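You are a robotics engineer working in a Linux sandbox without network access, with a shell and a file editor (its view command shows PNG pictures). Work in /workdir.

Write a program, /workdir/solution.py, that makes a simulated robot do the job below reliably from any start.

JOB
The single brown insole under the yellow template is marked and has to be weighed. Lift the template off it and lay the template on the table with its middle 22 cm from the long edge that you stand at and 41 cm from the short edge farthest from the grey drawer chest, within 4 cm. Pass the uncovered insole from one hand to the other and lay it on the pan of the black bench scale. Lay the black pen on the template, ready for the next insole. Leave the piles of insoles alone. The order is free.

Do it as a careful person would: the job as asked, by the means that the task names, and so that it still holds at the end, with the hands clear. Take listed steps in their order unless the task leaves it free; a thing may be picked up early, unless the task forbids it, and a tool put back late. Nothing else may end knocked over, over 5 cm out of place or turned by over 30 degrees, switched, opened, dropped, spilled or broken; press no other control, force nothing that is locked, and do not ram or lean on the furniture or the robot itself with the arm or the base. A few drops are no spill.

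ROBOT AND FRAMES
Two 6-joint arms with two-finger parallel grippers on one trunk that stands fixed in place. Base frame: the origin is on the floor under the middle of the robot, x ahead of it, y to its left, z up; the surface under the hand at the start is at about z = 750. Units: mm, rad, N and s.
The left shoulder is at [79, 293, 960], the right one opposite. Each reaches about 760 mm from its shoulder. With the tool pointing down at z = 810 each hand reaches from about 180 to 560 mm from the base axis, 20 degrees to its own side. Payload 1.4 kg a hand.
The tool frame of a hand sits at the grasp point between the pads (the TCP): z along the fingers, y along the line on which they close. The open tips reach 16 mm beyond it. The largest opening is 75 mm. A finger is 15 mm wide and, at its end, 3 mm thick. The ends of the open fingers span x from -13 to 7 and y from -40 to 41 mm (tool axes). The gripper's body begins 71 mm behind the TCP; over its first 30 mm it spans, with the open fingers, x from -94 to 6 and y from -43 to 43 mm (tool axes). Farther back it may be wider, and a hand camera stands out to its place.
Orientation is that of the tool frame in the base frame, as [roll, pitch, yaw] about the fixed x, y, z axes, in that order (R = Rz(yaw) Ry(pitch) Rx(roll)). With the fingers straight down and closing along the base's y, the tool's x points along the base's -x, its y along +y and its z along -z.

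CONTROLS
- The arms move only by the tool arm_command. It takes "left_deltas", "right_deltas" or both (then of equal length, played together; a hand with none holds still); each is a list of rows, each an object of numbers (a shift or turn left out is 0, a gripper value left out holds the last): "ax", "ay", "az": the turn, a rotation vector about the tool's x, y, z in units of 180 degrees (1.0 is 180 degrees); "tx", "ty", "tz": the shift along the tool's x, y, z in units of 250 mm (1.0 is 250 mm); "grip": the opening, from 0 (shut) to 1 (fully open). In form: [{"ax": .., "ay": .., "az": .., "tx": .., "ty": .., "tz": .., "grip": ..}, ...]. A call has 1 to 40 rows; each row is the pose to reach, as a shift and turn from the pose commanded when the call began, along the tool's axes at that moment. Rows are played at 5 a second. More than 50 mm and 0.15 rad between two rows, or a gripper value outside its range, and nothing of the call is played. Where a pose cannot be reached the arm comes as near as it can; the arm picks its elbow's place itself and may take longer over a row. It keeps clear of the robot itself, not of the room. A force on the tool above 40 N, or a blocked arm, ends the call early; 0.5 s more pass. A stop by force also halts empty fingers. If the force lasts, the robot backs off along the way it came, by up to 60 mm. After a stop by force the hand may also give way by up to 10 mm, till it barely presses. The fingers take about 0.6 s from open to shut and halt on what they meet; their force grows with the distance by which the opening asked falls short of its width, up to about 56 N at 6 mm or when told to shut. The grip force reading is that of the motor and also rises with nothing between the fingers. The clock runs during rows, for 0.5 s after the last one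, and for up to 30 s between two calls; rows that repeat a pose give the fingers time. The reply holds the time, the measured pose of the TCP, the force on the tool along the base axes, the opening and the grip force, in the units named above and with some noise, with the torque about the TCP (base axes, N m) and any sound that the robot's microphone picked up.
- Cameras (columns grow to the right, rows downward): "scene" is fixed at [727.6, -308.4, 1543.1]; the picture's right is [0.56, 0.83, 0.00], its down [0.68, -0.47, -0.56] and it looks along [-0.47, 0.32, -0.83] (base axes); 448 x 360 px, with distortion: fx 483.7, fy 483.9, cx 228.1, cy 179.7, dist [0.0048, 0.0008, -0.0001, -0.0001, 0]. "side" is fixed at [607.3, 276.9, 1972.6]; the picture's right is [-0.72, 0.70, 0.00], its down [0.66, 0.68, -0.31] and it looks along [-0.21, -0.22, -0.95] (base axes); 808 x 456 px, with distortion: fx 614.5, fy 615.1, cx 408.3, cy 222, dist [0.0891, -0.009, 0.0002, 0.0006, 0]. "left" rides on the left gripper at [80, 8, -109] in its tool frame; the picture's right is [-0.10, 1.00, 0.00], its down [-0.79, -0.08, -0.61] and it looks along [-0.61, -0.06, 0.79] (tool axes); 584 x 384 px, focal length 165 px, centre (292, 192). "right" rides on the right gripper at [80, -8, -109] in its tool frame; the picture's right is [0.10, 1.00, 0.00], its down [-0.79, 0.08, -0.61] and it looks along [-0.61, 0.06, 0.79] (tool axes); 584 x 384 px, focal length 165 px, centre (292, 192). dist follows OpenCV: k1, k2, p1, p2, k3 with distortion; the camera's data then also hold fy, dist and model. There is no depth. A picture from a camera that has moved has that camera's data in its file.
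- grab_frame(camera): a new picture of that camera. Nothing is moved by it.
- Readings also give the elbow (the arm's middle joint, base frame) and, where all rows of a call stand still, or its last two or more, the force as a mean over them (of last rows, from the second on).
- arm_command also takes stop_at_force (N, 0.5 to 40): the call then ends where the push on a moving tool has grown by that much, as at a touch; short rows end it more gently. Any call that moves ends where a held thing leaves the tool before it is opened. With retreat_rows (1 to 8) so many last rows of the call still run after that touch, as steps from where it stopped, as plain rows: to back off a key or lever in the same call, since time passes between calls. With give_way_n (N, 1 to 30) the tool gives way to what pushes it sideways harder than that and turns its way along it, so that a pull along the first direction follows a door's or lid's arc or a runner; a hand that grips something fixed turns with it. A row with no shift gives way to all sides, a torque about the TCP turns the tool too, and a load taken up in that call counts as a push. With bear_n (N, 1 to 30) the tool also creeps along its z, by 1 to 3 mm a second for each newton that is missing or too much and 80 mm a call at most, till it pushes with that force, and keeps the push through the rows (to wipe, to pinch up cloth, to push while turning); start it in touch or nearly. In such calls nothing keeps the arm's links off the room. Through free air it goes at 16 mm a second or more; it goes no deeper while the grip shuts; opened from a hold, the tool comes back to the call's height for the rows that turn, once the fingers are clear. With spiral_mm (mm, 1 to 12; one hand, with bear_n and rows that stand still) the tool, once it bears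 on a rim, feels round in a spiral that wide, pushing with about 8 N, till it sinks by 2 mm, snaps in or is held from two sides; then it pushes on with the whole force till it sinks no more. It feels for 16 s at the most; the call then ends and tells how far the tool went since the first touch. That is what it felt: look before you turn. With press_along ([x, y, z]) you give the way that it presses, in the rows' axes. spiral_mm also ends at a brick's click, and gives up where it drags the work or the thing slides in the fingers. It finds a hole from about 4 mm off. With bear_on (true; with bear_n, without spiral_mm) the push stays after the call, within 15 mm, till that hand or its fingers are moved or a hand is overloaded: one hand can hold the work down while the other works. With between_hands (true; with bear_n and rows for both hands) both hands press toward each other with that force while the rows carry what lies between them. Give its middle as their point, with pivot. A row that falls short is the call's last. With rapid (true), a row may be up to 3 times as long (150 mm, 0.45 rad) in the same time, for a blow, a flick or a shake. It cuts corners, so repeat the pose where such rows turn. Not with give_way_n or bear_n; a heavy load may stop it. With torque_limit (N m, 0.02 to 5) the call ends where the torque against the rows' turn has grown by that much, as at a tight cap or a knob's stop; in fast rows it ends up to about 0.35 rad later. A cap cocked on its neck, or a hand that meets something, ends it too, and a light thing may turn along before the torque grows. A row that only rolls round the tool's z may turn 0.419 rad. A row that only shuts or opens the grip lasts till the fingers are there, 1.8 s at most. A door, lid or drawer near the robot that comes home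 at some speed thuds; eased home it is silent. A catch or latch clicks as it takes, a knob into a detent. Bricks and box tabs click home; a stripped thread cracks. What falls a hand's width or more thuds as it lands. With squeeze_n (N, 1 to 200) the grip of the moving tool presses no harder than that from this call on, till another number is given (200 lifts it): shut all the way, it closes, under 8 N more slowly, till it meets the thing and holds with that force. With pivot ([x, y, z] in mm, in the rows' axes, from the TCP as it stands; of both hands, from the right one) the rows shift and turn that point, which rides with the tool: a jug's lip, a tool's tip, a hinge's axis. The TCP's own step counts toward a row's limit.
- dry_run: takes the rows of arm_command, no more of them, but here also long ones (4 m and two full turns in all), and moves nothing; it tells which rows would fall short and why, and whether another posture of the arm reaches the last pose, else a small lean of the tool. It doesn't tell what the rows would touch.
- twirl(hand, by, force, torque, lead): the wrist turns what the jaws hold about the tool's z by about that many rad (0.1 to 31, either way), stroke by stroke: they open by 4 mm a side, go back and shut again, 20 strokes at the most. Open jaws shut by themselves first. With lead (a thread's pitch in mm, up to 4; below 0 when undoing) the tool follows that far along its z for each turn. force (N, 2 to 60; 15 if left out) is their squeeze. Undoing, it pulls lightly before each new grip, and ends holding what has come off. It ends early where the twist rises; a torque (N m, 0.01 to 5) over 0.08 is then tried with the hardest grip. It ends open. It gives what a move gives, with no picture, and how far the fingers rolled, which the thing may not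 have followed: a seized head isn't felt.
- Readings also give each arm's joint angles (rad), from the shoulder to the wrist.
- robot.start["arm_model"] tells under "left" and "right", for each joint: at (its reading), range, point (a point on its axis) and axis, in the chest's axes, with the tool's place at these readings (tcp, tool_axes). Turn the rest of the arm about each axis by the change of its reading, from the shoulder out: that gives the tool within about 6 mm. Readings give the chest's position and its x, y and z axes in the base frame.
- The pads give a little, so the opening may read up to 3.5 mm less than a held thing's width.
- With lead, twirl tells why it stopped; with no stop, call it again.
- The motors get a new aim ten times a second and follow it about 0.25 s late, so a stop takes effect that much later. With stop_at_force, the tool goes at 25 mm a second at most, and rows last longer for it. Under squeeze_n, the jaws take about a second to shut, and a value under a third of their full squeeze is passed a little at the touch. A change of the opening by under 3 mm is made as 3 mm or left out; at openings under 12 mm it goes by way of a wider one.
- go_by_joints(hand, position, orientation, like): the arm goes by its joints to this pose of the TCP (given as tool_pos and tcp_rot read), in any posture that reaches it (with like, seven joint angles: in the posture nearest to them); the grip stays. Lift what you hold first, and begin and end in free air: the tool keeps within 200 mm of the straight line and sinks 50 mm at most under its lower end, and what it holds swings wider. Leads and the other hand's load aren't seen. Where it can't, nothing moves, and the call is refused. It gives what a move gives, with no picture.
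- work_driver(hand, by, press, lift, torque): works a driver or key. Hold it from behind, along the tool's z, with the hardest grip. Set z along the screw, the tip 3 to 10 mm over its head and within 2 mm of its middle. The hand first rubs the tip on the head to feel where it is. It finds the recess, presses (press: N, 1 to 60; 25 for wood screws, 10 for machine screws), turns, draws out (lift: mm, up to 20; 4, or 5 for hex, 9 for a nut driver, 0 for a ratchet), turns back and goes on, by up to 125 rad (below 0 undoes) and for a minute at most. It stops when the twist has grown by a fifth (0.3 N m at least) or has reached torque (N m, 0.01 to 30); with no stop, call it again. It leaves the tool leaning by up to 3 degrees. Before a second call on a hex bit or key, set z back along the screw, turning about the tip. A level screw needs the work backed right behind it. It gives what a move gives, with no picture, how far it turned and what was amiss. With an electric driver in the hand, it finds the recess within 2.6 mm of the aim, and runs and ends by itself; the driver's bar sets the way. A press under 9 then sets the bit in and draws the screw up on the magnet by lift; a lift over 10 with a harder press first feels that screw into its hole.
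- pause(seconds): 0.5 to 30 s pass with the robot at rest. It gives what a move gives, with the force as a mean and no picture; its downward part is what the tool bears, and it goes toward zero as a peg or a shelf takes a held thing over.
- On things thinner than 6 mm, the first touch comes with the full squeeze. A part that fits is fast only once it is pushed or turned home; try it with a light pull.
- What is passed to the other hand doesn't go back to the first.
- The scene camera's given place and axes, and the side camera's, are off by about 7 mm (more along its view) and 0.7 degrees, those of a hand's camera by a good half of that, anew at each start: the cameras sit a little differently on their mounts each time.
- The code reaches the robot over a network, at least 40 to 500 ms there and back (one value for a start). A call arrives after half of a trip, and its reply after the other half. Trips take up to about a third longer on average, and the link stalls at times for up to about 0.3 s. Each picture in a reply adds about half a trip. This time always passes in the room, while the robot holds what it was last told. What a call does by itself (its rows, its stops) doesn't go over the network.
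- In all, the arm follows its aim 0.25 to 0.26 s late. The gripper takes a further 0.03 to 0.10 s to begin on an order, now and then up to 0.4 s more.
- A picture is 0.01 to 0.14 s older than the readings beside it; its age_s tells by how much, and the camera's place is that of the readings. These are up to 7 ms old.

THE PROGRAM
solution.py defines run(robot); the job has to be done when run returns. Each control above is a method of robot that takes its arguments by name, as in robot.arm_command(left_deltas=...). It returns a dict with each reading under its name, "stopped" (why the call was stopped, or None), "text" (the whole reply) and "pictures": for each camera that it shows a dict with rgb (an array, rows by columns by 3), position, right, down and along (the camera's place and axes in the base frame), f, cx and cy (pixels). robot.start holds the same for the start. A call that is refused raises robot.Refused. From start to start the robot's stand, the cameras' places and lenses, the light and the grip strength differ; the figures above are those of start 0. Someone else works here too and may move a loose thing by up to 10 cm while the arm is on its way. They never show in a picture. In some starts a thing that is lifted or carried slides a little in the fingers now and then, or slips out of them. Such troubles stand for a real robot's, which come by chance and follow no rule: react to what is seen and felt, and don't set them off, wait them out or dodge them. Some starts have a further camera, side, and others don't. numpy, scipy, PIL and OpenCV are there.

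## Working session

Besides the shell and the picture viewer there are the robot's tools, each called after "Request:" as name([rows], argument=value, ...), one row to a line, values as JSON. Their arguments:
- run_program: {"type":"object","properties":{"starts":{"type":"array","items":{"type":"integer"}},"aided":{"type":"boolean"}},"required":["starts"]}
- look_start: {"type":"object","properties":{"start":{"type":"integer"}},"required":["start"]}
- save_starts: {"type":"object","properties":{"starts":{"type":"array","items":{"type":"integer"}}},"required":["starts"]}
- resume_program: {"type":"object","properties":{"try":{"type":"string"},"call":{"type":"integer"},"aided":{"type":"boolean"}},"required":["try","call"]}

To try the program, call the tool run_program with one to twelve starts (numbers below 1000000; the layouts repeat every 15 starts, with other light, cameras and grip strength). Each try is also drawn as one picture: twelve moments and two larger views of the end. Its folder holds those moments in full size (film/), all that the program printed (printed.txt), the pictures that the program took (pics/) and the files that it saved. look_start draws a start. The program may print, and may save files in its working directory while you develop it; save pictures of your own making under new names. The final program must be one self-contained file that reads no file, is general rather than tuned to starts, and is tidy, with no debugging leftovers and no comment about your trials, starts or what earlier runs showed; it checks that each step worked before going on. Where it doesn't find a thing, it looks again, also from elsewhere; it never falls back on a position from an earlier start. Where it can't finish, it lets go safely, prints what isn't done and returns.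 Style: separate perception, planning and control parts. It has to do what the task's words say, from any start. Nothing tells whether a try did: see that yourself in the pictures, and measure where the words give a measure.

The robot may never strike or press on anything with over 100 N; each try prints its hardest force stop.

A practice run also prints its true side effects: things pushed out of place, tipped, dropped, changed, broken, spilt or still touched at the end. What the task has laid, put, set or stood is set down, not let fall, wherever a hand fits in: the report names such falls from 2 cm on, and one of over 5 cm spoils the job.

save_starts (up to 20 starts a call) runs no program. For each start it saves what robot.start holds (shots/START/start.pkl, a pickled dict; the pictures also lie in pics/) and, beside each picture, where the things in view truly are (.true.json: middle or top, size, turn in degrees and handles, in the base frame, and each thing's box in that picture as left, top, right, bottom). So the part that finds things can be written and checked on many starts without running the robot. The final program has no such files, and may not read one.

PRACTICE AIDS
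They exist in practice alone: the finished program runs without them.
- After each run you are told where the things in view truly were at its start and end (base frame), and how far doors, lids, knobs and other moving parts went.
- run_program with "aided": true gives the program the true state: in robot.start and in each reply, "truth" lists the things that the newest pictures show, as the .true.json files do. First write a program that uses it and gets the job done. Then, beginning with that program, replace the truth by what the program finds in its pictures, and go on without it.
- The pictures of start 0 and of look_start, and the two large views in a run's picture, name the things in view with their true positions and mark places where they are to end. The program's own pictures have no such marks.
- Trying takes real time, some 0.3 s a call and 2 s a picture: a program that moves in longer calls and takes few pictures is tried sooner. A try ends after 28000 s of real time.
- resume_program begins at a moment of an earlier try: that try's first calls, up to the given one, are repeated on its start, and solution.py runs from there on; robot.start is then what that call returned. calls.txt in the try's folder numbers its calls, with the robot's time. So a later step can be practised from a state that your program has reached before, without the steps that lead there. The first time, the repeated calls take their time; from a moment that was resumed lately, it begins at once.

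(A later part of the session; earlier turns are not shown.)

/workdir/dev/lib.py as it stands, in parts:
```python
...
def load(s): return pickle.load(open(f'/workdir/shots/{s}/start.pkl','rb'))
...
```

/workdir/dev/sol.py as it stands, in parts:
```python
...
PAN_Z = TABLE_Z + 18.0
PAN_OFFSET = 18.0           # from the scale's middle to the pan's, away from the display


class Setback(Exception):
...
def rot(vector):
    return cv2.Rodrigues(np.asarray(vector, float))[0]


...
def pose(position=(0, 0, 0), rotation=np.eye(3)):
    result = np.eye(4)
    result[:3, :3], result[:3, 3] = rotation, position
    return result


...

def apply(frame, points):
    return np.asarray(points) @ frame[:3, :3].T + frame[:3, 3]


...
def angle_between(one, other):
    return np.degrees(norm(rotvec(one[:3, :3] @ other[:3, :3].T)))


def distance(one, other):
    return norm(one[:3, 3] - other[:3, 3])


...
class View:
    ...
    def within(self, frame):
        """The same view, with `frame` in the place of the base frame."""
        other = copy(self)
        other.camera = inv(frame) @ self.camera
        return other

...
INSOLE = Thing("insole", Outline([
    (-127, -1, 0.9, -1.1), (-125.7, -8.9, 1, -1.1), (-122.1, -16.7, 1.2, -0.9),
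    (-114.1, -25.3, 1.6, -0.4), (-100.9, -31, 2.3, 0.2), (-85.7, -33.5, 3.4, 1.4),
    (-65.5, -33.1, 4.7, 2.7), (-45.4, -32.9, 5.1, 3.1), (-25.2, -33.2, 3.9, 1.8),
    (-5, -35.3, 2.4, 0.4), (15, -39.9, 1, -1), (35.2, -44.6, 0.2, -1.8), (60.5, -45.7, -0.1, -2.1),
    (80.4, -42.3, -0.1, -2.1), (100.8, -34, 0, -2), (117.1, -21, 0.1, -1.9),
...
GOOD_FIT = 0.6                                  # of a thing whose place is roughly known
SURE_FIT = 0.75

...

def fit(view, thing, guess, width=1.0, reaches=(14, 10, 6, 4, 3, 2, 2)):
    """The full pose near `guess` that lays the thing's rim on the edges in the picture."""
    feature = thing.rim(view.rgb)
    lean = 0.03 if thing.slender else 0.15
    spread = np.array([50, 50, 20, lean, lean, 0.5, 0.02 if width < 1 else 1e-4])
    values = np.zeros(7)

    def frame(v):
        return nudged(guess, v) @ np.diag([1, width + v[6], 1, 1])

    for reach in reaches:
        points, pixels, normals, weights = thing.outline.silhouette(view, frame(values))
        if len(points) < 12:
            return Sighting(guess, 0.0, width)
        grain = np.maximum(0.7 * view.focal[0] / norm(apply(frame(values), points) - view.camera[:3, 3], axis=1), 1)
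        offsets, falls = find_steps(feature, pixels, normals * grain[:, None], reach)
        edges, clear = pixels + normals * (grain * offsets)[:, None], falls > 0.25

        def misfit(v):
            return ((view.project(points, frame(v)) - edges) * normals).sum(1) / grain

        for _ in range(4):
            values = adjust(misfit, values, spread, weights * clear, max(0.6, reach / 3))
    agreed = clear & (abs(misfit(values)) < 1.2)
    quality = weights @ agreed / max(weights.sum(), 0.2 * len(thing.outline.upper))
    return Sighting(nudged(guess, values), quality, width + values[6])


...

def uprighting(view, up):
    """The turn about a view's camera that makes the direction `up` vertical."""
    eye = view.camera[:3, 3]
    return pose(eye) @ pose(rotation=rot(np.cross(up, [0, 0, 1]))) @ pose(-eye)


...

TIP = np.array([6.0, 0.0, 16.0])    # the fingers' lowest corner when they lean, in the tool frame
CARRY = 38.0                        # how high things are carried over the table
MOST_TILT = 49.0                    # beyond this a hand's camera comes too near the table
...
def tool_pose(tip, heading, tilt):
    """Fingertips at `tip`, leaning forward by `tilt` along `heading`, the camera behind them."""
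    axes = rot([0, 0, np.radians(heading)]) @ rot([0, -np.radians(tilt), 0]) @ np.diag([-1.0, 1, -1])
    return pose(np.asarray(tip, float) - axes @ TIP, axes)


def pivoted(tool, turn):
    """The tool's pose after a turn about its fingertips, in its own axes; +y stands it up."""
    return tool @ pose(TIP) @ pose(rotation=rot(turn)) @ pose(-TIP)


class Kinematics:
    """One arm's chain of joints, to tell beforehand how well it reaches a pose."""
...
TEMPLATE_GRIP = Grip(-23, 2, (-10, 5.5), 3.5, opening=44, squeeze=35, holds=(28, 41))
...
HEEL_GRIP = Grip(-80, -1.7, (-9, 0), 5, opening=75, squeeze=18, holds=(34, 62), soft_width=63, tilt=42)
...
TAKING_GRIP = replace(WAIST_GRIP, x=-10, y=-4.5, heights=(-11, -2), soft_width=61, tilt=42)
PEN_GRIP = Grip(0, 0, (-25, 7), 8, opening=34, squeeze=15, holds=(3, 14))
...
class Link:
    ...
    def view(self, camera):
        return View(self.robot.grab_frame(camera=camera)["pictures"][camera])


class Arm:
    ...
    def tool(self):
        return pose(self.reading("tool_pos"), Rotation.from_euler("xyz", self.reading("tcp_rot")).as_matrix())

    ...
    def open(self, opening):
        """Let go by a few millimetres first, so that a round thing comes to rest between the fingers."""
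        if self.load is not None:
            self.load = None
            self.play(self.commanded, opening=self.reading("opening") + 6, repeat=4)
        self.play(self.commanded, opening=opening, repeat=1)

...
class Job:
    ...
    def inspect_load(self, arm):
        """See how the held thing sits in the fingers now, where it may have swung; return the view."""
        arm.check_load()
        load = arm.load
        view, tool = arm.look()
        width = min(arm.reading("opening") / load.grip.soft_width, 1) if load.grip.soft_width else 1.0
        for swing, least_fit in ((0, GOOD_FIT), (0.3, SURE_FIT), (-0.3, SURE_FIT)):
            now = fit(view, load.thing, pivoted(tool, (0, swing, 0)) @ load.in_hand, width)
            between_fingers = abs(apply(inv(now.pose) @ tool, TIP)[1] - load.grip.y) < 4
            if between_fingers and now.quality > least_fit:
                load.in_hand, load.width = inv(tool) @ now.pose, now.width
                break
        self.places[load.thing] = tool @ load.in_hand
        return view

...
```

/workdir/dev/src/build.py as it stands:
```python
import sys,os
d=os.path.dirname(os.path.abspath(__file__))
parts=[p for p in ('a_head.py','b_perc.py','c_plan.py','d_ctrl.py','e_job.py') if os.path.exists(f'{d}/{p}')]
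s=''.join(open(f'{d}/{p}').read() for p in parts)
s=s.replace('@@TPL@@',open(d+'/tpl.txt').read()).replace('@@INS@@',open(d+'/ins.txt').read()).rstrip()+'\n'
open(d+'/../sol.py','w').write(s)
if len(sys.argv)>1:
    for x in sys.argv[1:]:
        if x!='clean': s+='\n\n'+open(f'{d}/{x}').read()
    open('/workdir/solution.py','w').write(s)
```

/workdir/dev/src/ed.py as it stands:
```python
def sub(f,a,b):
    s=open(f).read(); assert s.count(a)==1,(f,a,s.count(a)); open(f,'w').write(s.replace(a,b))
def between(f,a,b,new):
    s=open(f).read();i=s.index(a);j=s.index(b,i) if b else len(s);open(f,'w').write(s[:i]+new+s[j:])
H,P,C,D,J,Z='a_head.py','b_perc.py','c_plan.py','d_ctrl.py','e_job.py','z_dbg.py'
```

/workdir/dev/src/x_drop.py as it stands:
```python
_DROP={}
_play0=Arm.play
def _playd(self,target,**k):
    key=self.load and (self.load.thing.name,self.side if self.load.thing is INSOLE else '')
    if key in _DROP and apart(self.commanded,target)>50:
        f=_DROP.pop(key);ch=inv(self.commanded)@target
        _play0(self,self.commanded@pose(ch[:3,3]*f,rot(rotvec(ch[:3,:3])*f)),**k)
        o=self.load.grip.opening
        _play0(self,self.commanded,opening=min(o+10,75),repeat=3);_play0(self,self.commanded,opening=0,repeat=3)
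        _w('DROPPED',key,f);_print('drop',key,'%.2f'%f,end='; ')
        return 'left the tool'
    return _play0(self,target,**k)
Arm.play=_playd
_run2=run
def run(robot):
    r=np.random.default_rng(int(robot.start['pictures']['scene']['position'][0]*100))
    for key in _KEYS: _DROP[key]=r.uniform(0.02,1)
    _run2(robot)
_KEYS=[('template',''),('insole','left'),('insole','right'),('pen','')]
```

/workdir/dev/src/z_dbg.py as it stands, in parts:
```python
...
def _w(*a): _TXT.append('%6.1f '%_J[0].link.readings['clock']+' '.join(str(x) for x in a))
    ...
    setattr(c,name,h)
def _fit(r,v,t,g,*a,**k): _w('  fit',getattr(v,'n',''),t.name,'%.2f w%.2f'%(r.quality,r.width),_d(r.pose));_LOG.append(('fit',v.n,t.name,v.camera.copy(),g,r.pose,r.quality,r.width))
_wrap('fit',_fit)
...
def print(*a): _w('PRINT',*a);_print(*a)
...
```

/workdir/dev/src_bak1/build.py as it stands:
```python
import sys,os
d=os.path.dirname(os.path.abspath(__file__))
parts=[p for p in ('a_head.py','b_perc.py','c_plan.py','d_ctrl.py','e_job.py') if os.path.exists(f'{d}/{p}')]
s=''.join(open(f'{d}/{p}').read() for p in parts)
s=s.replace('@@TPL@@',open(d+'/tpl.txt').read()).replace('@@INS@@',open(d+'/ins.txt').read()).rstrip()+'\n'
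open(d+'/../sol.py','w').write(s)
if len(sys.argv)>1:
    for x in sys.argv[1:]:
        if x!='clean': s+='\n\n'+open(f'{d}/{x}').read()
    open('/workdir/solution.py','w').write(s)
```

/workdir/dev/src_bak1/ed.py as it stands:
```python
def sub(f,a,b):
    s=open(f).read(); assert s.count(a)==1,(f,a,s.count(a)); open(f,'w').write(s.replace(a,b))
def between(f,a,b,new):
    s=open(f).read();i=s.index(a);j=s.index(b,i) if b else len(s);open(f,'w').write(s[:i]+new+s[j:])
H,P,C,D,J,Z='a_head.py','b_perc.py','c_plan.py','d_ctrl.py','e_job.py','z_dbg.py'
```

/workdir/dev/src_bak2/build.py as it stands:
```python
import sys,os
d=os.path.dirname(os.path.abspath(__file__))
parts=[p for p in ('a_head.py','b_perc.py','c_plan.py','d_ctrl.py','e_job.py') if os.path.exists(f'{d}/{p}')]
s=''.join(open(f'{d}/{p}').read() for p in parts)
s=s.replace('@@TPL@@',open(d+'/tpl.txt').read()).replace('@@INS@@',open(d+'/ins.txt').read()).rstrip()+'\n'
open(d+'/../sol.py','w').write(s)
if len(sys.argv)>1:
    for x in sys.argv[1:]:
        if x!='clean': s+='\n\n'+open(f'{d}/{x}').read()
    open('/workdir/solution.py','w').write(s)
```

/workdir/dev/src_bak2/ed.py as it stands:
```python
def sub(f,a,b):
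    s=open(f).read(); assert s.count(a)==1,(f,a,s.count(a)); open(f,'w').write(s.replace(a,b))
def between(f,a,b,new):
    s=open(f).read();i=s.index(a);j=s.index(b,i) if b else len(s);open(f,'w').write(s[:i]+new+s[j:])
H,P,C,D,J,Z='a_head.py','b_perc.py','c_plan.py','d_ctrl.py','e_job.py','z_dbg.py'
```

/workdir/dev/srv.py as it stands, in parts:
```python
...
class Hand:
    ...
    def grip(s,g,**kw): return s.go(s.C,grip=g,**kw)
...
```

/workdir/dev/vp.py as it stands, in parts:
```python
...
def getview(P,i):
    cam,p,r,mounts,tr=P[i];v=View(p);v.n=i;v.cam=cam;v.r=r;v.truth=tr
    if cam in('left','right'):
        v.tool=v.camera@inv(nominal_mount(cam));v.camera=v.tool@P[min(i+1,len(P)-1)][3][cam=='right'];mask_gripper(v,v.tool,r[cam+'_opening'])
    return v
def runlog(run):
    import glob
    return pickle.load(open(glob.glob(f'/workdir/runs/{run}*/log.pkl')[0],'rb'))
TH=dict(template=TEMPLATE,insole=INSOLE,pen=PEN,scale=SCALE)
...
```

```bash
cd /workdir/dev/src; cat > /tmp/e.py <<'E'
from ed import *
sub(P,'''def fit(view, thing, guess, width=1.0, reaches=(14, 10, 6, 4, 3, 2, 2)):
    """The full pose near `guess` that lays the thing's rim on the edges in the picture."""
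    feature = thing.rim(view.rgb)
    lean = 0.03 if thing.slender else 0.15
    spread = np.array([50, 50, 20, lean, lean, 0.5, 0.02 if width < 1 else 1e-4])
''','''def fit(view, thing, guess, width=1.0, reaches=(14, 10, 6, 4, 3, 2, 2), leeway=None):
    """The full pose near `guess` that lays the thing's rim on the edges in the picture.
    `leeway` tells how far it may have shifted along each axis and turned about it."""
    feature = thing.rim(view.rgb)
    lean = 0.03 if thing.slender else 0.15
    spread = np.array([*(leeway or (50, 50, 20, lean, lean, 0.5)), 0.02 if width < 1 else 1e-4])
''')
E
PYTHONPATH=. python3 /tmp/e.py; python3 build.py; cd ..; cat > t33.py <<'E'
import sys,glob,re,pickle,numpy as np
from vp import *
from multiprocessing import Pool
num=lambda x,n=0:np.array(re.findall(r'\[([^\]]*)\]',x)[n].split(),float)
LEE=eval(sys.argv[1])
def do(d):
    L,P=pickle.load(open(d+'/log.pkl','rb'))
    T=[l for l in open(d+'/trace.txt').read().split('\n') if ' mv ' not in l];o=d.split('/')[-1][:3]+'/'+d.split('start')[1]+':'
    ih=None;g=HEEL_GRIP
    for i,l in enumerate(T):
        if '== seize' in l: ih=None
        if 'load insole' in l and num(l)[0]<-45:
            n=int(T[i-1].split()[2]);v=getview(P,n);f=next(x for x in L if x[1]==n);v.camera=f[3]
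            if ih is None: ih=inv(v.tool)@f[4]
            w=min(v.r['left_opening']/g.soft_width,1);q=[]
            for sw,least in((0,.6),(.3,.75),(-.3,.75)):
                now=fit(v.within(v.tool),INSOLE,pivoted(np.eye(4),(0,sw,0))@ih,w,leeway=LEE);q.append('%02.0f'%(100*now.quality))
                if abs(apply(inv(now.pose),TIP)[1]-g.y)<4 and now.quality>least: ih=now.pose;break
            M=inv(ih)@inv(tool_pose((0,0,0),0,42));e=np.degrees(Rotation.from_matrix(M[:3,:3]).as_euler('xyz'))
            o+=' |%s %.0f %.0f %.0f'%('/'.join(q),*e);last=v.tool@ih
        if '== seize' in l and 'follow insole' in T[i-1] and num(T[i-1])[0]>-45:
            e=np.degrees(Rotation.from_matrix(last[:3,:3]).as_euler('xyz'))
            o+='  R-L: z%.0f %.0f %.0f'%(num(T[i-2])[2]-last[2,3],*(num(T[i-2],1)[:2]-e[:2]))
    return o
ds=[d for r in sys.argv[2:] for d in sorted(glob.glob(f'/workdir/runs/{r}_start*'))]
with Pool(8) as p: print('\n'.join(p.map(do,ds)))
E
python3 t33.py "(5,2,5,.015,.1,.015)" 033 034 036 037 038
```

```text
033/1044: |78 -0 1 -0 |95 0 -4 -1 |68 0 -4 -1 |72 -0 3 -1 |85 -0 1 0 |75 0 1 0  R-L: z-4 -3 4
033/1088: |73 0 2 -0 |91 0 1 -0  R-L: z6 8 5
033/1094: |83 0 1 -0 |67 1 1 0  R-L: z10 3 6
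033/120: |92 0 -2 0 |80 0 -3 0  R-L: z-9 -1 5
033/121: |75 0 1 -0 |84 -0 1 -1 |66 -0 1 -1 |68 -0 1 -1  R-L: z2 3 2
033/122: |78 0 1 -0 |90 0 -2 0 |86 1 -2 0  R-L: z-3 -1 4
034/123: |81 0 0 -0 |95 0 -7 -0 |72 0 -6 -0  R-L: z7 3 6
034/124: |79 -0 2 -0 |90 -0 1 -0  R-L: z-0 -1 7
034/125: |77 0 1 0 |91 0 -3 0 |67 0 -3 0 |88 0 2 -1 |97 0 -7 0 |77 1 0 1 |66 1 7 3  R-L: z-14 0 12
034/126: |72 -0 1 0 |90 -1 0 -0  R-L: z-4 -3 3
034/127: |74 0 1 -0 |83 0 -0 -1 |61 0 -0 -0  R-L: z13 4 5
034/128: |64 -0 2 0 |91 -0 1 -0 |84 -0 1 0  R-L: z5 8 4
034/129: |79 -0 -0 -1 |82 -0 -0 -1  R-L: z-5 -3 4
034/130: |76 0 1 0 |89 -0 1 -0  R-L: z13 0 6
034/131: |77 -0 1 1 |88 -0 1 1  R-L: z19 1 1
034/132: |77 0 1 0 |82 1 -1 0  R-L: z4 -5 -1
034/133: |65 -0 1 -0 |92 0 2 -0  R-L: z15 10 5
034/134: |82 0 1 -0 |76 0 1 -0  R-L: z9 1 7
036/0: |76 0 1 -0 |83 1 -4 -0 |79 1 -4 -0  R-L: z-10 -1 5
036/2: |75 -0 2 0 |86 0 -1 0 |72 0 -1 1  R-L: z-4 -1 5
036/4: |82 0 1 -0 |92 0 0 -0  R-L: z-2 -0 7
037/0: |91 0 -8 -0 |74 1 -10 -0  R-L: z-11 -1 6
037/1: |79 -0 1 -0 |75 -0 1 -1  R-L: z1 2 4
037/1088: |74 0 2 -0 |92 0 1 -0 |85 0 1 0  R-L: z3 8 5
037/122: |82 0 3 -0 |90 -0 -2 -0 |84 0 -2 0  R-L: z-2 -2 4
037/2: |78 0 2 -0 |72 0 2 -1 |69 0 3 -0  R-L: z-6 -3 5
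037/4: |87 0 1 -0 |93 0 1 -0  R-L: z-2 -1 7
038/1002: |75 0 1 -0 |83 1 -0 0  R-L: z0 -6 -2
038/1003: |77 1 -0 -0 |93 0 0 -1  R-L: z15 10 5
038/1005: |85 0 -0 -1 |88 1 1 -0  R-L: z-9 -1 5
038/1006: |73 0 1 0 |78 0 0 0 |57/00/64 0 0 0 |68 0 1 -0  R-L: z3 1 4
038/1007: |73 0 7 -0 |75 -0 -1 -0 |59/00/42 -0 -1 -0 |77 0 -2 1  R-L: z2 -2 4
038/1009: |72 -0 2 0 |90 -0 2 -0  R-L: z-3 -1 7
038/1022: |77 -0 2 -1 |88 -0 1 -0 |91 -0 1 -0  R-L: z-4 -4 5
038/1037: |78 0 1 -0 |74 0 1 -0 |73 0 1 -0  R-L: z-7 -3 5
```

```bash
cd /workdir/dev; cat > t34.py <<'E'
import sys,glob,re,pickle,numpy as np
from vp import *
from multiprocessing import Pool
np.set_printoptions(precision=1,suppress=True)
def do(d):
    L,P=pickle.load(open(d+'/log.pkl','rb'))
    T=[l for l in open(d+'/trace.txt').read().split('\n') if ' mv ' not in l];o=[];N=0
    for i,l in enumerate(T):
        if ' follow ' in l or 'has moved' in l:
            if 'fit' not in T[i-1]: continue
            N+=1
            n=int(T[i-1].split()[2]);f=[x for x in L if x[1]==n][-1]
            if f[6]>.78: continue
            v=getview(P,n);v.camera=f[3];th=TH[f[2]];w=f[7] if f[7]>.99 or f[7]<.95 else 1.
            if w>.99: w=1.
            alts=[fit(v,th,f[4]@pose(s),w) for s in((0,5,0),(0,-5,0),(0,0,5),(0,0,-5))]
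            b=max(alts,key=lambda a:a.quality)
            tip=lambda M:apply(inv(M)@v.tool,TIP)
            o.append('%s %d %s %s q%.2f moved %.0f -> %s tip %s -> %s %s'%(d.split('/')[-1],n,v.cam,f[2],f[6],distance(f[4],f[5]),['%.2f'%a.quality for a in alts],tip(f[5]),tip(b.pose),'MOVED' if 'has moved' in l else ''))
    return N,o
ds=[d for r in sys.argv[1:] for d in sorted(glob.glob(f'/workdir/runs/{r}_start*'))]
with Pool(8) as p: R=p.map(do,ds)
print(sum(r[0] for r in R))
for r in R:
    for x in r[1]:
        if ' pen ' not in x: print(x)
print(sum(' pen ' in x for r in R for x in r[1]))
E
python3 t34.py 034 037 038
```

```text
430
034_start123 28 right insole q0.77 moved 5 -> ['0.80', '0.80', '0.81', '0.80'] tip [ 8.2 -6.2 40.7] -> [ 9.2 -5.6 42.5] 
034_start125 30 right insole q0.55 moved 12 -> ['0.55', '0.55', '0.55', '0.73'] tip [ 1.6 -9.8 36.6] -> [12.4 -8.  44.1] MOVED
034_start125 40 right insole q0.72 moved 10 -> ['0.74', '0.74', '0.75', '0.75'] tip [ 3.9 -8.1 38. ] -> [ 4.6 -7.6 39.3] 
034_start127 39 right insole q0.71 moved 6 -> ['0.72', '0.72', '0.72', '0.72'] tip [28.2 -6.5 47.4] -> [28.4 -6.5 47.6] 
034_start127 40 right insole q0.76 moved 4 -> ['0.75', '0.76', '0.76', '0.77'] tip [ 3.8 -1.  17.2] -> [ 3.9 -0.9 17.3] 
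034_start129 25 right insole q0.78 moved 5 -> ['0.80', '0.80', '0.80', '0.80'] tip [24.3 -6.3 43.2] -> [24.7 -6.1 43.7] 
034_start132 27 right insole q0.77 moved 6 -> ['0.78', '0.78', '0.78', '0.78'] tip [21.3 -9.4 47.3] -> [22.5 -9.5 48.9] 
034_start134 27 right insole q0.78 moved 5 -> ['0.79', '0.79', '0.79', '0.79'] tip [-13.9  -5.8  -8.1] -> [-13.8  -5.8  -7.9] 
037_start0 24 right insole q0.62 moved 20 -> ['0.79', '0.79', '0.78', '0.78'] tip [ 41.  -13.8  49.8] -> [ 43.  -13.6  51.1] 
037_start0 25 right insole q0.76 moved 5 -> ['0.82', '0.82', '0.82', '0.82'] tip [ 1.5  0.7 16.8] -> [ 2.6  0.1 18. ] 
037_start1 26 right insole q0.75 moved 3 -> ['0.76', '0.77', '0.77', '0.77'] tip [27.2 -6.7 40.9] -> [25.8 -7.  39.6] 
037_start1 27 right insole q0.70 moved 6 -> ['0.74', '0.76', '0.73', '0.74'] tip [ 4.8  1.  16.6] -> [ 5.2  1.3 17.1] 
037_start2 28 right insole q0.78 moved 8 -> ['0.79', '0.79', '0.79', '0.79'] tip [ 21.1 -11.6  48.4] -> [ 22.6 -11.3  50.4] 
037_start2 30 right insole q0.74 moved 4 -> ['0.73', '0.73', '0.73', '0.73'] tip [-12.1  -7.7 -10.8] -> [-12.1  -7.6 -10.7] 
037_start2 31 right insole q0.76 moved 3 -> ['0.73', '0.74', '0.72', '0.72'] tip [-9.1 -7.3 -6. ] -> [-8.5 -7.2 -5.3] 
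037_start4 27 right insole q0.78 moved 1 -> ['0.80', '0.81', '0.81', '0.81'] tip [-11.5  -3.8  -5.8] -> [-11.3  -3.9  -5.7] 
038_start1002 25 right insole q0.77 moved 7 -> ['0.78', '0.77', '0.78', '0.78'] tip [22.4 -8.5 47.2] -> [24.1 -7.9 49.2] 
038_start1002 26 right insole q0.76 moved 1 -> ['0.76', '0.76', '0.76', '0.76'] tip [ 0.4 -4.1 13.7] -> [ 0.8 -4.  14. ] 
038_start1002 27 right insole q0.67 moved 2 -> ['0.67', '0.67', '0.68', '0.66'] tip [-11.   -4.8  -8.8] -> [-11.1  -4.6  -8.7] 
038_start1006 27 right insole q0.77 moved 2 -> ['0.77', '0.78', '0.79', '0.78'] tip [-7.9 -3.2 -7.6] -> [-7.2 -3.1 -7. ] 
038_start1007 17 left insole q0.14 moved 43 -> ['0.15', '0.14', '0.14', '0.14'] tip [-101.8  -31.9   50. ] -> [-81.  -49.7  43.3] MOVED
038_start1007 32 right insole q0.65 moved 18 -> ['0.66', '0.65', '0.66', '0.66'] tip [-10.    7.8  23.4] -> [-10.5   7.9  22.2] 
038_start1009 23 right insole q0.75 moved 5 -> ['0.76', '0.76', '0.76', '0.76'] tip [19.6 -5.8 37.5] -> [19.3 -6.  37.2] 
038_start1022 26 right insole q0.74 moved 9 -> ['0.73', '0.73', '0.73', '0.73'] tip [23.6 -9.3 43.3] -> [23.  -9.5 42.6] 
038_start1022 28 right insole q0.78 moved 4 -> ['0.81', '0.81', '0.79', '0.81'] tip [-12.6  -5.1  -8. ] -> [-12.5  -5.1  -7.9] 
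038_start1037 28 right insole q0.73 moved 1 -> ['0.74', '0.74', '0.74', '0.74'] tip [ 0.4 -6.4 14.1] -> [ 0.8 -6.2 14.5] 
038_start1037 29 right insole q0.75 moved 4 -> ['0.74', '0.74', '0.73', '0.75'] tip [-11.5  -7.2  -8.9] -> [-11.3  -7.2  -8.4] 
038_start1037 30 right insole q0.71 moved 1 -> ['0.70', '0.70', '0.70', '0.70'] tip [-11.5  -4.9  -6.4] -> [-11.   -4.8  -5.9] 
7
```

```bash
cd /workdir/dev/src; cat > /tmp/e.py <<'E'
from ed import *
sub(P,'''def fit(view, thing, guess, width=1.0, reaches=(14, 10, 6, 4, 3, 2, 2), leeway=None):
    """The full pose near `guess` that lays the thing's rim on the edges in the picture.
    `leeway` tells how far it may have shifted along each axis and turned about it."""
    feature = thing.rim(view.rgb)
    lean = 0.03 if thing.slender else 0.15
    spread = np.array([*(leeway or (50, 50, 20, lean, lean, 0.5)), 0.02 if width < 1 else 1e-4])
''','''def fit(view, thing, guess, width=1.0, reaches=(14, 10, 6, 4, 3, 2, 2), held=False):
    """The full pose near `guess` that lays the thing's rim on the edges in the picture.
    A `held` thing is fitted in the tool frame, and can only slide and swing between the pads."""
    feature = thing.rim(view.rgb)
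    lean = 0.03 if thing.slender else 0.15
    leeway = (8, 2, 8, 0.015, lean, 0.015) if held else (50, 50, 20, lean, lean, 0.5)
    spread = np.array([*leeway, 0.02 if width < 1 else 1e-4])
''')
sub(P,'''def uprighting(view, up):''','''def fit_held(view, thing, last, width, grip_y):
    """A held thing in the tool frame, where it was last or swung about the fingertips, or None.
    It takes a sure fit to believe that it has swung."""
    for swing in (0, 0.3, -0.3):
        now = fit(view, thing, pivoted(np.eye(4), (0, swing, 0)) @ last, width, held=True)
        between_fingers = abs(apply(inv(now.pose), TIP)[1] - grip_y) < 4
        if between_fingers and now.quality > (GOOD_FIT if angle_between(now.pose, last) < 3.5 else SURE_FIT):
            return now
    return None


def uprighting(view, up):''')
sub(P,'SURE_FIT = 0.75','SURE_FIT = 0.78')
sub(J,'''        for swing, least_fit in ((0, GOOD_FIT), (0.3, SURE_FIT), (-0.3, SURE_FIT)):
            now = fit(view, load.thing, pivoted(tool, (0, swing, 0)) @ load.in_hand, width)
            between_fingers = abs(apply(inv(now.pose) @ tool, TIP)[1] - load.grip.y) < 4
            if between_fingers and now.quality > least_fit:
                load.in_hand, load.width = inv(tool) @ now.pose, now.width
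                break
''','''        now = fit_held(view.within(tool), load.thing, load.in_hand, width, load.grip.y)
        if now:
            load.in_hand, load.width = now.pose, now.width
''')
# TIP and pivoted are geometry
sub(C,'''TIP = np.array([6.0, 0.0, 16.0])    # the fingers' lowest corner when they lean, in the tool frame
''','')
sub(C,'''def pivoted(tool, turn):
    """The tool's pose after a turn about its fingertips, in its own axes; +y stands it up."""
    return tool @ pose(TIP) @ pose(rotation=rot(turn)) @ pose(-TIP)


''','')
sub(H,'''PAN_OFFSET = 18.0           # from the scale's middle to the pan's, away from the display
''','''PAN_OFFSET = 18.0           # from the scale's middle to the pan's, away from the display
TIP = np.array([6.0, 0.0, 16.0])    # the fingers' lowest corner when they lean, in the tool frame
''')
sub(H,'''def apply(frame, points):''','''def pivoted(tool, turn):
    """A tool's pose after a turn about its fingertips, in its own axes; +y stands it up."""
    return tool @ pose(TIP) @ pose(rotation=rot(turn)) @ pose(-TIP)


def apply(frame, points):''')
E
PYTHONPATH=. python3 /tmp/e.py; python3 build.py; cd ..; cat > t35.py <<'E'
import sys,glob,re,pickle,numpy as np
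from vp import *
import sol
from multiprocessing import Pool
np.set_printoptions(precision=0,suppress=True)
num=lambda x,n=0:np.array(re.findall(r'\[([^\]]*)\]',x)[n].split(),float)
def do(d):
    L,P=pickle.load(open(d+'/log.pkl','rb'))
    T=[l for l in open(d+'/trace.txt').read().split('\n') if ' mv ' not in l];o=[]
    ih=None
    for i,l in enumerate(T):
        if '== seize' in l: ih=None
        if ' load ' in l:
            name=l.split()[2];x=num(l)[0]
            n=int(T[i-1].split()[2]);v=getview(P,n);f=next(x for x in L if x[1]==n and x[2]==name);v.camera=f[3]
            if ih is None: ih=inv(v.tool)@f[4];first=True
            g={'template':TEMPLATE_GRIP,'pen':PEN_GRIP,'insole':HEEL_GRIP if x<-45 else TAKING_GRIP}[name]
            w=min(v.r[v.cam+'_opening']/g.soft_width,1) if g.soft_width else 1.
            now=fit_held(v.within(v.tool),TH[name],ih,w,g.y)
            oldq=max(x[6] for x in L if x[1]==n and x[2]==name);old=max((x for x in L if x[1]==n and x[2]==name),key=lambda x:x[6])
            dq=(now.quality if now else 0)-oldq
            ch=angle_between(now.pose,ih) if now else 0
            if now: ih=now.pose
            dev=angle_between(ih,inv(v.tool)@old[5])
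            o.append((name+('H' if g is HEEL_GRIP else ''),now is not None,dq,ch,dev,'%s %d %s oldq %.2f new %.2f change %.0f dev %.0f tipz %.0f vs %.0f'%(d.split('/')[-1],n,name,oldq,dq+oldq,ch,dev,apply(inv(ih),TIP)[2],num(l)[2])))
    return o
ds=[d for r in sys.argv[1:] for d in sorted(glob.glob(f'/workdir/runs/{r}_start*'))]
with Pool(8) as p: R=sum(p.map(do,ds),[])
for k in('template','insoleH','insole','pen'):
    r=[x for x in R if x[0]==k];print(k,len(r),'none',sum(not x[1] for x in r),'dq %.3f'%np.median([x[2] for x in r]))
    for x in r:
        if not x[1] or x[3]>5 or x[4]>5 and k!='insoleH': print('   ',x[5])
E
python3 t35.py 023 029 033 034 037 038
```

```text
template 108 none 0 dq 0.000
insoleH 140 none 5 dq -0.013
    023_start112 22 insole oldq 1.00 new 0.91 change 10 dev 6 tipz -2 vs -1
    023_start112 23 insole oldq 0.52 new 0.00 change 0 dev 8 tipz -2 vs -1
    023_start115 32 insole oldq 0.99 new 0.97 change 5 dev 2 tipz -1 vs -1
    023_start115 43 insole oldq 0.93 new 0.93 change 5 dev 0 tipz -1 vs -1
    034_start123 25 insole oldq 0.99 new 0.95 change 7 dev 1 tipz -3 vs -3
    034_start125 36 insole oldq 0.94 new 0.92 change 7 dev 1 tipz -1 vs -1
    034_start125 37 insole oldq 0.77 new 0.00 change 0 dev 12 tipz -1 vs -12
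    037_start0 21 insole oldq 0.95 new 0.88 change 8 dev 5 tipz -3 vs -3
    037_start0 22 insole oldq 0.47 new 0.00 change 0 dev 14 tipz -3 vs -3
    038_start1006 22 insole oldq 0.66 new 0.00 change 0 dev 4 tipz -1 vs -2
    038_start1007 26 insole oldq 0.79 new 0.00 change 0 dev 7 tipz -3 vs -6
insole 127 none 69 dq -0.653
    023_start110 34 insole oldq 0.59 new 0.00 change 0 dev 8 tipz -4 vs -4
    023_start111 28 insole oldq 0.78 new 0.00 change 0 dev 9 tipz -7 vs -12
    023_start111 29 insole oldq 0.89 new 0.00 change 0 dev 2 tipz -7 vs -7
    023_start111 30 insole oldq 0.78 new 0.00 change 0 dev 6 tipz -7 vs -10
    023_start112 29 insole oldq 0.94 new 0.00 change 0 dev 2 tipz -6 vs -6
    023_start112 30 insole oldq 0.85 new 0.00 change 0 dev 1 tipz -6 vs -6
    023_start113 29 insole oldq 0.92 new 0.00 change 0 dev 2 tipz -9 vs -10
    023_start113 30 insole oldq 0.82 new 0.00 change 0 dev 6 tipz -9 vs -12
    023_start113 31 insole oldq 0.65 new 0.00 change 0 dev 13 tipz -9 vs -20
    023_start113 32 insole oldq 0.53 new 0.00 change 0 dev 20 tipz -9 vs -20
    023_start114 34 insole oldq 0.84 new 0.00 change 0 dev 4 tipz -4 vs -3
    023_start114 35 insole oldq 0.87 new 0.00 change 0 dev 2 tipz -4 vs -4
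    023_start116 30 insole oldq 0.89 new 0.00 change 0 dev 4 tipz -8 vs -6
    023_start116 31 insole oldq 0.90 new 0.00 change 0 dev 0 tipz -8 vs -7
    023_start116 32 insole oldq 0.89 new 0.00 change 0 dev 0 tipz -8 vs -7
    023_start119 30 insole oldq 0.87 new 0.00 change 0 dev 2 tipz -4 vs -4
    029_start1004 33 insole oldq 0.91 new 0.00 change 0 dev 2 tipz -5 vs -6
    029_start1011 29 insole oldq 0.76 new 0.00 change 0 dev 1 tipz -1 vs -2
    029_start1011 30 insole oldq 0.80 new 0.00 change 0 dev 3 tipz -1 vs -2
    029_start1011 31 insole oldq 0.65 new 0.00 change 0 dev 6 tipz -1 vs -6
    029_start1041 29 insole oldq 0.81 new 0.00 change 0 dev 7 tipz -9 vs -12
    029_start1041 30 insole oldq 0.91 new 0.00 change 0 dev 2 tipz -9 vs -9
    029_start1041 31 insole oldq 0.74 new 0.00 change 0 dev 9 tipz -9 vs -13
    029_start1044 30 insole oldq 0.90 new 0.00 change 0 dev 2 tipz -1 vs -8
    029_start1044 31 insole oldq 0.80 new 0.00 change 0 dev 6 tipz -1 vs -11
    029_start1044 32 insole oldq 0.71 new 0.00 change 0 dev 14 tipz -1 vs -16
    029_start1044 33 insole oldq 0.40 new 0.91 change 1 dev 18 tipz -8 vs -16
    029_start1045 33 insole oldq 0.94 new 0.00 change 0 dev 6 tipz -6 vs -5
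    029_start1045 34 insole oldq 0.91 new 0.00 change 0 dev 2 tipz -6 vs -7
    029_start1045 35 insole oldq 0.87 new 0.00 change 0 dev 2 tipz -6 vs -6
    029_start1071 29 insole oldq 0.65 new 0.00 change 0 dev 12 tipz -6 vs -14
    029_start1071 31 insole oldq 0.70 new 0.00 change 0 dev 10 tipz -7 vs -12
    029_start1085 33 insole oldq 0.79 new 0.00 change 0 dev 1 tipz -2 vs -2
    029_start1094 31 insole oldq 0.80 new 0.00 change 0 dev 2 tipz -9 vs -9
    033_start1044 41 insole oldq 0.94 new 0.00 change 0 dev 2 tipz -3 vs -3
    033_start1088 29 insole oldq 0.95 new 0.00 change 0 dev 2 tipz -6 vs -6
    033_start1088 30 insole oldq 0.73 new 0.00 change 0 dev 9 tipz -6 vs -10
    033_start1088 31 insole oldq 0.86 new 0.00 change 0 dev 1 tipz -6 vs -10
    033_start1094 33 insole oldq 0.81 new 0.00 change 0 dev 5 tipz -4 vs -2
    033_start1094 34 insole oldq 0.86 new 0.00 change 0 dev 3 tipz -4 vs -2
    033_start120 30 insole oldq 0.65 new 0.75 change 1 dev 11 tipz -5 vs -4
    033_start121 31 insole oldq 0.69 new 0.00 change 0 dev 10 tipz -7 vs -7
    033_start122 32 insole oldq 0.67 new 0.00 change 0 dev 10 tipz -3 vs -2
    034_start123 33 insole oldq 0.86 new 0.00 change 0 dev 2 tipz -6 vs -5
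    034_start124 30 insole oldq 0.66 new 0.00 change 0 dev 7 tipz -8 vs -8
    034_start125 43 insole oldq 0.80 new 0.00 change 0 dev 2 tipz -9 vs -5
    034_start125 44 insole oldq 0.83 new 0.00 change 0 dev 6 tipz -9 vs -5
    034_start127 43 insole oldq 0.83 new 0.00 change 0 dev 2 tipz -6 vs -6
    034_start127 44 insole oldq 0.69 new 0.00 change 0 dev 9 tipz -6 vs -6
    034_start128 32 insole oldq 0.72 new 0.00 change 0 dev 9 tipz -8 vs -13
    034_start128 33 insole oldq 0.96 new 0.00 change 0 dev 2 tipz -8 vs -7
    034_start128 34 insole oldq 0.78 new 0.00 change 0 dev 9 tipz -8 vs -13
    034_start130 29 insole oldq 0.88 new 0.00 change 0 dev 2 tipz -8 vs -8
    034_start131 30 insole oldq 0.85 new 0.00 change 0 dev 2 tipz -7 vs -7
    034_start133 33 insole oldq 0.67 new 0.00 change 0 dev 8 tipz -8 vs -8
    034_start134 29 insole oldq 0.89 new 0.00 change 0 dev 2 tipz -7 vs -7
    037_start0 29 insole oldq 0.67 new 0.00 change 0 dev 10 tipz -5 vs -4
    037_start1 31 insole oldq 0.78 new 0.00 change 0 dev 8 tipz -5 vs -5
    037_start1088 30 insole oldq 0.91 new 0.00 change 0 dev 2 tipz -8 vs -8
    037_start1088 31 insole oldq 0.76 new 0.00 change 0 dev 8 tipz -8 vs -8
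    037_start122 32 insole oldq 0.76 new 0.00 change 0 dev 9 tipz -6 vs -12
    037_start122 33 insole oldq 0.90 new 0.00 change 0 dev 2 tipz -6 vs -6
    037_start2 34 insole oldq 0.72 new 0.00 change 0 dev 7 tipz -7 vs -9
    037_start4 29 insole oldq 0.89 new 0.00 change 0 dev 2 tipz -5 vs -5
    038_start1002 29 insole oldq 0.88 new 0.00 change 0 dev 3 tipz -7 vs -7
    038_start1003 29 insole oldq 0.85 new 0.00 change 0 dev 3 tipz -7 vs -6
    038_start1006 29 insole oldq 0.63 new 0.00 change 0 dev 10 tipz -6 vs -6
    038_start1007 37 insole oldq 0.83 new 0.79 change 7 dev 2 tipz -7 vs -6
    038_start1007 38 insole oldq 0.92 new 0.00 change 0 dev 7 tipz -7 vs -6
    038_start1009 27 insole oldq 0.78 new 0.00 change 0 dev 2 tipz -7 vs -7
    038_start1022 30 insole oldq 0.74 new 0.00 change 0 dev 6 tipz -9 vs -15
    038_start1022 32 insole oldq 0.80 new 0.80 change 6 dev 6 tipz -13 vs -9
    038_start1037 32 insole oldq 0.62 new 0.00 change 0 dev 11 tipz -4 vs -4
pen 109 none 9 dq 0.000
    023_start113 42 pen oldq 0.49 new 0.00 change 0 dev 1 tipz -6 vs -6
    023_start113 43 pen oldq 0.82 new 0.00 change 0 dev 1 tipz -6 vs -12
    023_start113 44 pen oldq 0.58 new 0.00 change 0 dev 1 tipz -6 vs -12
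    033_start1088 41 pen oldq 0.68 new 0.00 change 0 dev 1 tipz -8 vs -12
    034_start128 44 pen oldq 0.54 new 0.00 change 0 dev 4 tipz -6 vs -6
    037_start122 44 pen oldq 0.39 new 0.00 change 0 dev 4 tipz -2 vs -2
    037_start122 45 pen oldq 0.58 new 0.00 change 0 dev 3 tipz -2 vs -2
    037_start2 44 pen oldq 0.33 new 0.00 change 0 dev 0 tipz -7 vs -7
    037_start2 45 pen oldq 0.55 new 0.00 change 0 dev 14 tipz -7 vs -7
```

```bash
cd /workdir/dev; cat > t36.py <<'E'
import sys,glob,re,pickle,numpy as np
from vp import *
np.set_printoptions(precision=1,suppress=True)
def show(M):
    M=inv(M)@inv(tool_pose((0,0,0),180,42));return '%s %s'%(M[:3,3],np.degrees(Rotation.from_matrix(M[:3,:3]).as_euler('xyz')))
for run,ns in(('038_start1002',(29,30)),('038_start1003',(29,30)),('037_start1088',(30,31)),('034_start128',(32,33,34)),('038_start1037',(31,32))):
    L,P=runlog(run)
    for n in ns:
        v=getview(P,n);fs=[x for x in L if x[1]==n and x[2]=='insole']
        if not fs: continue
        f=fs[0];v.camera=f[3]
        w=min(v.r['right_opening']/61,1);g=inv(v.tool)@f[4]
        now=fit(v.within(v.tool),INSOLE,g,w,held=True)
        print(run,n,'guess',show(g),'w%.2f'%w,'\n    old %.2f w%.2f'%(f[6],f[7]),show(inv(v.tool)@f[5]),'\n    new %.2f w%.2f'%(now.quality,now.width),show(now.pose))
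E
python3 t36.py; python3 vp.py 034_start128 3 0.66 0 0 584 384 31 32 33 34
```

```text
038_start1002 29 guess [-9.6 -3.  -7.1] [ 2.7 -2.3  1.4] w0.79 
    old 0.88 w0.75 [-8.3  0.7 -7.4] [-0.4 -0.6 -0.7] 
    new 0.87 w0.76 [-7.8 -2.2 -7.2] [ 2.7 -0.7  0.8]
038_start1002 30 guess [46.6  0.2 97.7] [ -0.  -22.5  -0.9] w1.00 
    old 0.91 w1.00 [54.  -2.1 97. ] [  1.2 -17.7  -1.7] 
    new 0.91 w1.00 [53.9 -0.6 96.9] [  0.3 -17.7  -1.5]
038_start1003 29 guess [-10.5  -4.   -6.3] [ 2.8 -1.7  1.3] w0.80 
    old 0.85 w0.78 [-10.   -4.   -6.4] [ 2.6 -1.6  1.5] 
    new 0.83 w0.79 [-9.7 -4.1 -6.3] [ 2.7 -1.6  1.5]
038_start1003 30 guess [55.2 -0.1 98.9] [  0.4 -22.2  -2.3] w1.00 
    old 0.98 w1.00 [54.2  1.1 90.7] [  0.1 -20.8  -1.1] 
    new 0.98 w1.00 [54.2  0.9 90.7] [  0.2 -20.8  -1.1]
037_start1088 30 guess [-6.4 -3.6 -8.2] [ 2.2 -1.   0.4] w0.84 
    old 0.89 w0.79 [-5.1 -0.5 -7.2] [ 3.5 -2.4  0.8] 
    new 0.93 w0.79 [-5.3 -0.2 -7.4] [ 2.7 -2.4  0.6]
037_start1088 31 guess [-6.4 -3.6 -8.2] [ 2.2 -1.   0.4] w0.83 
    old 0.75 w0.86 [ -3.5   1.8 -10.7] [ 0.  -8.9  0.3] 
    new 0.74 w0.84 [ -4.2   1.  -11.4] [ 1.3 -8.6  0.4]
034_start128 32 guess [-6.5 -2.4 -7.1] [ 3.2 -2.5  1.4] w0.80 
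    old 0.72 w0.82 [-18.1  -3.1 -13.1] [  0.2 -10.4   3. ] 
    new 0.67 w0.80 [-18.1  -3.4 -13.8] [  2.6 -10.4   2.5]
034_start128 33 guess [-18.1  -3.1 -13.1] [  0.2 -10.4   3. ] w0.79 
    old 0.96 w0.74 [-12.6  -2.6  -7.1] [ 2.3 -1.9  1.6] 
    new 0.95 w0.75 [-12.5  -2.2  -6.8] [ 1.5 -2.   1.5]
034_start128 34 guess [-12.6  -2.6  -7.1] [ 2.3 -1.9  1.6] w0.79 
    old 0.78 w0.81 [-17.6  -4.5 -12.8] [  2.3 -10.    3.4] 
    new 0.72 w0.80 [-17.7  -2.9 -13.4] [ 1.6 -9.8  2.4]
038_start1037 31 guess [-10.9  -5.2  -6.4] [ 0.  -0.3  0.4] w0.79 
    old 0.78 w0.78 [-9.8 -1.3 -4. ] [-0.8 -1.8  0. ] 
    new 0.78 w0.77 [-9.9 -1.6 -4.3] [-0.2 -1.7  0.1]
038_start1037 32 guess [-9.8 -1.3 -4. ] [-0.8 -1.8  0. ] w0.79 
    old 0.61 w0.81 [-15.1   5.2 -11.2] [-7.7 -7.5 -2.5] 
    new 0.57 w0.81 [-14.9  -1.1 -10.3] [-1.4 -7.6  0.2]
```

View /workdir/dev/out/t.png

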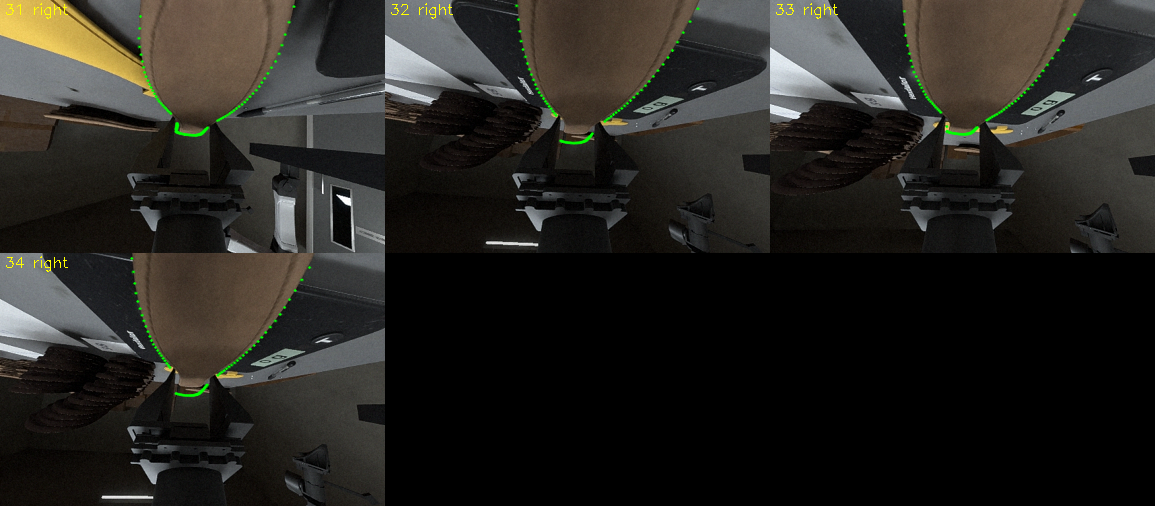

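```bash
cd /workdir/dev; cat > t37.py <<'E'
from vp import *
np.set_printoptions(precision=2,suppress=True)
L,P=runlog('038_start1002');n=29
v=getview(P,n);f=[x for x in L if x[1]==n and x[2]=='insole'][0];v.camera=f[3]
w=min(v.r['right_opening']/61,1);g=inv(v.tool)@f[4]
now=fit(v.within(v.tool),INSOLE,g,w,held=True)
print(apply(inv(now.pose),TIP),angle_between(now.pose,g),now.quality,TAKING_GRIP)
print(fit_held(v.within(v.tool),INSOLE,g,w,-4.5))
print(inv(tool_pose((0,0,0),180,42))[:3,3])
E
python3 t37.py; grep " load " ../runs/038_start1002/trace.txt
```

```text
[-7.78 -2.17 -7.17] 1.6956125802623467 0.867961654410604 Grip(x=-10, y=-4.5, heights=(-11, -2), slack=6, opening=75, squeeze=18, holds=(32, 62), soft_width=61, heading=180, tilt=42, roll=0.0)
Sighting(pose=array([[ 0.75,  0.04, -0.66,  7.21],
       [ 0.01, -1.  , -0.05, -2.39],
       [-0.66,  0.03, -0.75,  5.54],
       [ 0.  ,  0.  ,  0.  ,  1.  ]]), quality=np.float64(0.867961654410604), width=np.float64(0.7582076460524692))
[ 6. -0. 16.]
  42.7  load template [-25.4   1.9   2.2] [-0.5  1.5  1.8] 34.0 33.3
  46.3  load template [-25.6   1.9   2.7] [0.  1.3 1.7] 34.0 33.2
 109.9  load insole [-84.5  -0.4  -0.6] [ 2.6  1.3 -1. ] 44.1 14.2
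 113.6  load insole [-79.8  -0.3  -2. ] [ 1.6 -0.4  0.4] 44.1 13.7
 138.9  load insole [-9.6 -3.  -7.1] [ 2.7 -2.3  1.4] 48.4 21.3
 143.5  load insole [-9.6 -3.  -7.1] [ 2.7 -2.3  1.4] 48.4 21.4
 199.4  load pen [-1.  -0.2 -5.8] [-0.8 -1.4  0.3] 8.5 23.7
 203.6  load pen [-3.3 -0.  -5.3] [-0.7 -0.9  0.3] 8.5 23.5
```

```bash
cd /workdir/dev/src; cat > /tmp/e.py <<'E'
from ed import *
sub(P,"between_fingers = abs(apply(inv(now.pose), TIP)[1] - grip_y) < 4","between_fingers = abs(apply(inv(now.pose), TIP)[1] - grip_y * width) < 6")
E
PYTHONPATH=. python3 /tmp/e.py; python3 build.py; cd ..; python3 t35.py 029 033 034 037 038 | cut -c1-90
```

```text
template 88 none 0 dq 0.000
insoleH 108 none 4 dq -0.012
    034_start123 25 insole oldq 0.99 new 0.95 change 7 dev 1 tipz -3 vs -3
    034_start125 36 insole oldq 0.94 new 0.92 change 7 dev 1 tipz -1 vs -1
    034_start125 37 insole oldq 0.77 new 0.00 change 0 dev 12 tipz -1 vs -12
    037_start0 21 insole oldq 0.95 new 0.88 change 8 dev 5 tipz -3 vs -3
    037_start0 22 insole oldq 0.47 new 0.00 change 0 dev 14 tipz -3 vs -3
    038_start1006 22 insole oldq 0.66 new 0.00 change 0 dev 4 tipz -1 vs -2
    038_start1007 26 insole oldq 0.79 new 0.00 change 0 dev 7 tipz -3 vs -6
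insole 102 none 21 dq -0.020
    029_start1011 31 insole oldq 0.65 new 0.00 change 0 dev 8 tipz -1 vs -6
    029_start1041 29 insole oldq 0.81 new 0.79 change 6 dev 4 tipz -11 vs -12
    029_start1041 30 insole oldq 0.91 new 0.86 change 7 dev 1 tipz -8 vs -9
    029_start1041 31 insole oldq 0.74 new 0.00 change 0 dev 8 tipz -8 vs -13
    029_start1044 31 insole oldq 0.80 new 0.00 change 0 dev 6 tipz -8 vs -11
    029_start1044 32 insole oldq 0.71 new 0.79 change 1 dev 14 tipz -8 vs -16
    029_start1044 33 insole oldq 0.40 new 0.91 change 2 dev 17 tipz -8 vs -16
    029_start1071 29 insole oldq 0.65 new 0.00 change 0 dev 12 tipz -6 vs -14
    029_start1071 31 insole oldq 0.70 new 0.00 change 0 dev 10 tipz -7 vs -12
    033_start1088 30 insole oldq 0.73 new 0.00 change 0 dev 7 tipz -5 vs -10
    033_start120 30 insole oldq 0.65 new 0.75 change 1 dev 11 tipz -5 vs -4
    033_start121 31 insole oldq 0.69 new 0.00 change 0 dev 10 tipz -7 vs -7
    033_start122 32 insole oldq 0.67 new 0.00 change 0 dev 10 tipz -3 vs -2
    034_start124 30 insole oldq 0.66 new 0.00 change 0 dev 7 tipz -8 vs -8
    034_start127 44 insole oldq 0.69 new 0.00 change 0 dev 7 tipz -4 vs -6
    034_start128 32 insole oldq 0.72 new 0.00 change 0 dev 9 tipz -8 vs -13
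    034_start128 34 insole oldq 0.78 new 0.00 change 0 dev 9 tipz -7 vs -13
    034_start133 33 insole oldq 0.67 new 0.00 change 0 dev 8 tipz -8 vs -8
    037_start0 29 insole oldq 0.67 new 0.00 change 0 dev 10 tipz -5 vs -4
    037_start1 31 insole oldq 0.78 new 0.00 change 0 dev 8 tipz -5 vs -5
    037_start1088 31 insole oldq 0.76 new 0.00 change 0 dev 7 tipz -7 vs -8
    037_start122 32 insole oldq 0.76 new 0.00 change 0 dev 9 tipz -6 vs -12
    037_start122 34 insole oldq 0.87 new 0.80 change 6 dev 7 tipz -10 vs -9
    037_start2 34 insole oldq 0.72 new 0.00 change 0 dev 7 tipz -7 vs -9
    038_start1006 29 insole oldq 0.63 new 0.00 change 0 dev 10 tipz -6 vs -6
    038_start1007 37 insole oldq 0.83 new 0.79 change 7 dev 2 tipz -7 vs -6
    038_start1007 38 insole oldq 0.92 new 0.94 change 7 dev 1 tipz -2 vs -6
    038_start1022 30 insole oldq 0.74 new 0.00 change 0 dev 6 tipz -9 vs -15
    038_start1022 32 insole oldq 0.80 new 0.80 change 6 dev 6 tipz -13 vs -9
    038_start1037 32 insole oldq 0.62 new 0.00 change 0 dev 11 tipz -4 vs -4
pen 88 none 6 dq 0.000
    033_start1088 41 pen oldq 0.68 new 0.00 change 0 dev 1 tipz -8 vs -12
    034_start128 44 pen oldq 0.54 new 0.00 change 0 dev 4 tipz -6 vs -6
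    037_start122 44 pen oldq 0.39 new 0.00 change 0 dev 4 tipz -2 vs -2
    037_start122 45 pen oldq 0.58 new 0.00 change 0 dev 3 tipz -2 vs -2
    037_start2 44 pen oldq 0.33 new 0.00 change 0 dev 0 tipz -7 vs -7
    037_start2 45 pen oldq 0.55 new 0.00 change 0 dev 14 tipz -7 vs -7
```

```bash
cd /workdir/dev/src; sed -i 's/^SURE_FIT = 0.78/SURE_FIT = 0.82/' b_perc.py; python3 - <<'E'
s=open('z_dbg.py').read()
s=s.replace("def _fit(r,v,t,g,*a,**k): _w(","def _fit(r,v,t,g,*a,**k): _w(")
open('z_dbg.py','w').write(s)
E
python3 build.py z_dbg.py x_drop.py
```

```text
(no output)
```

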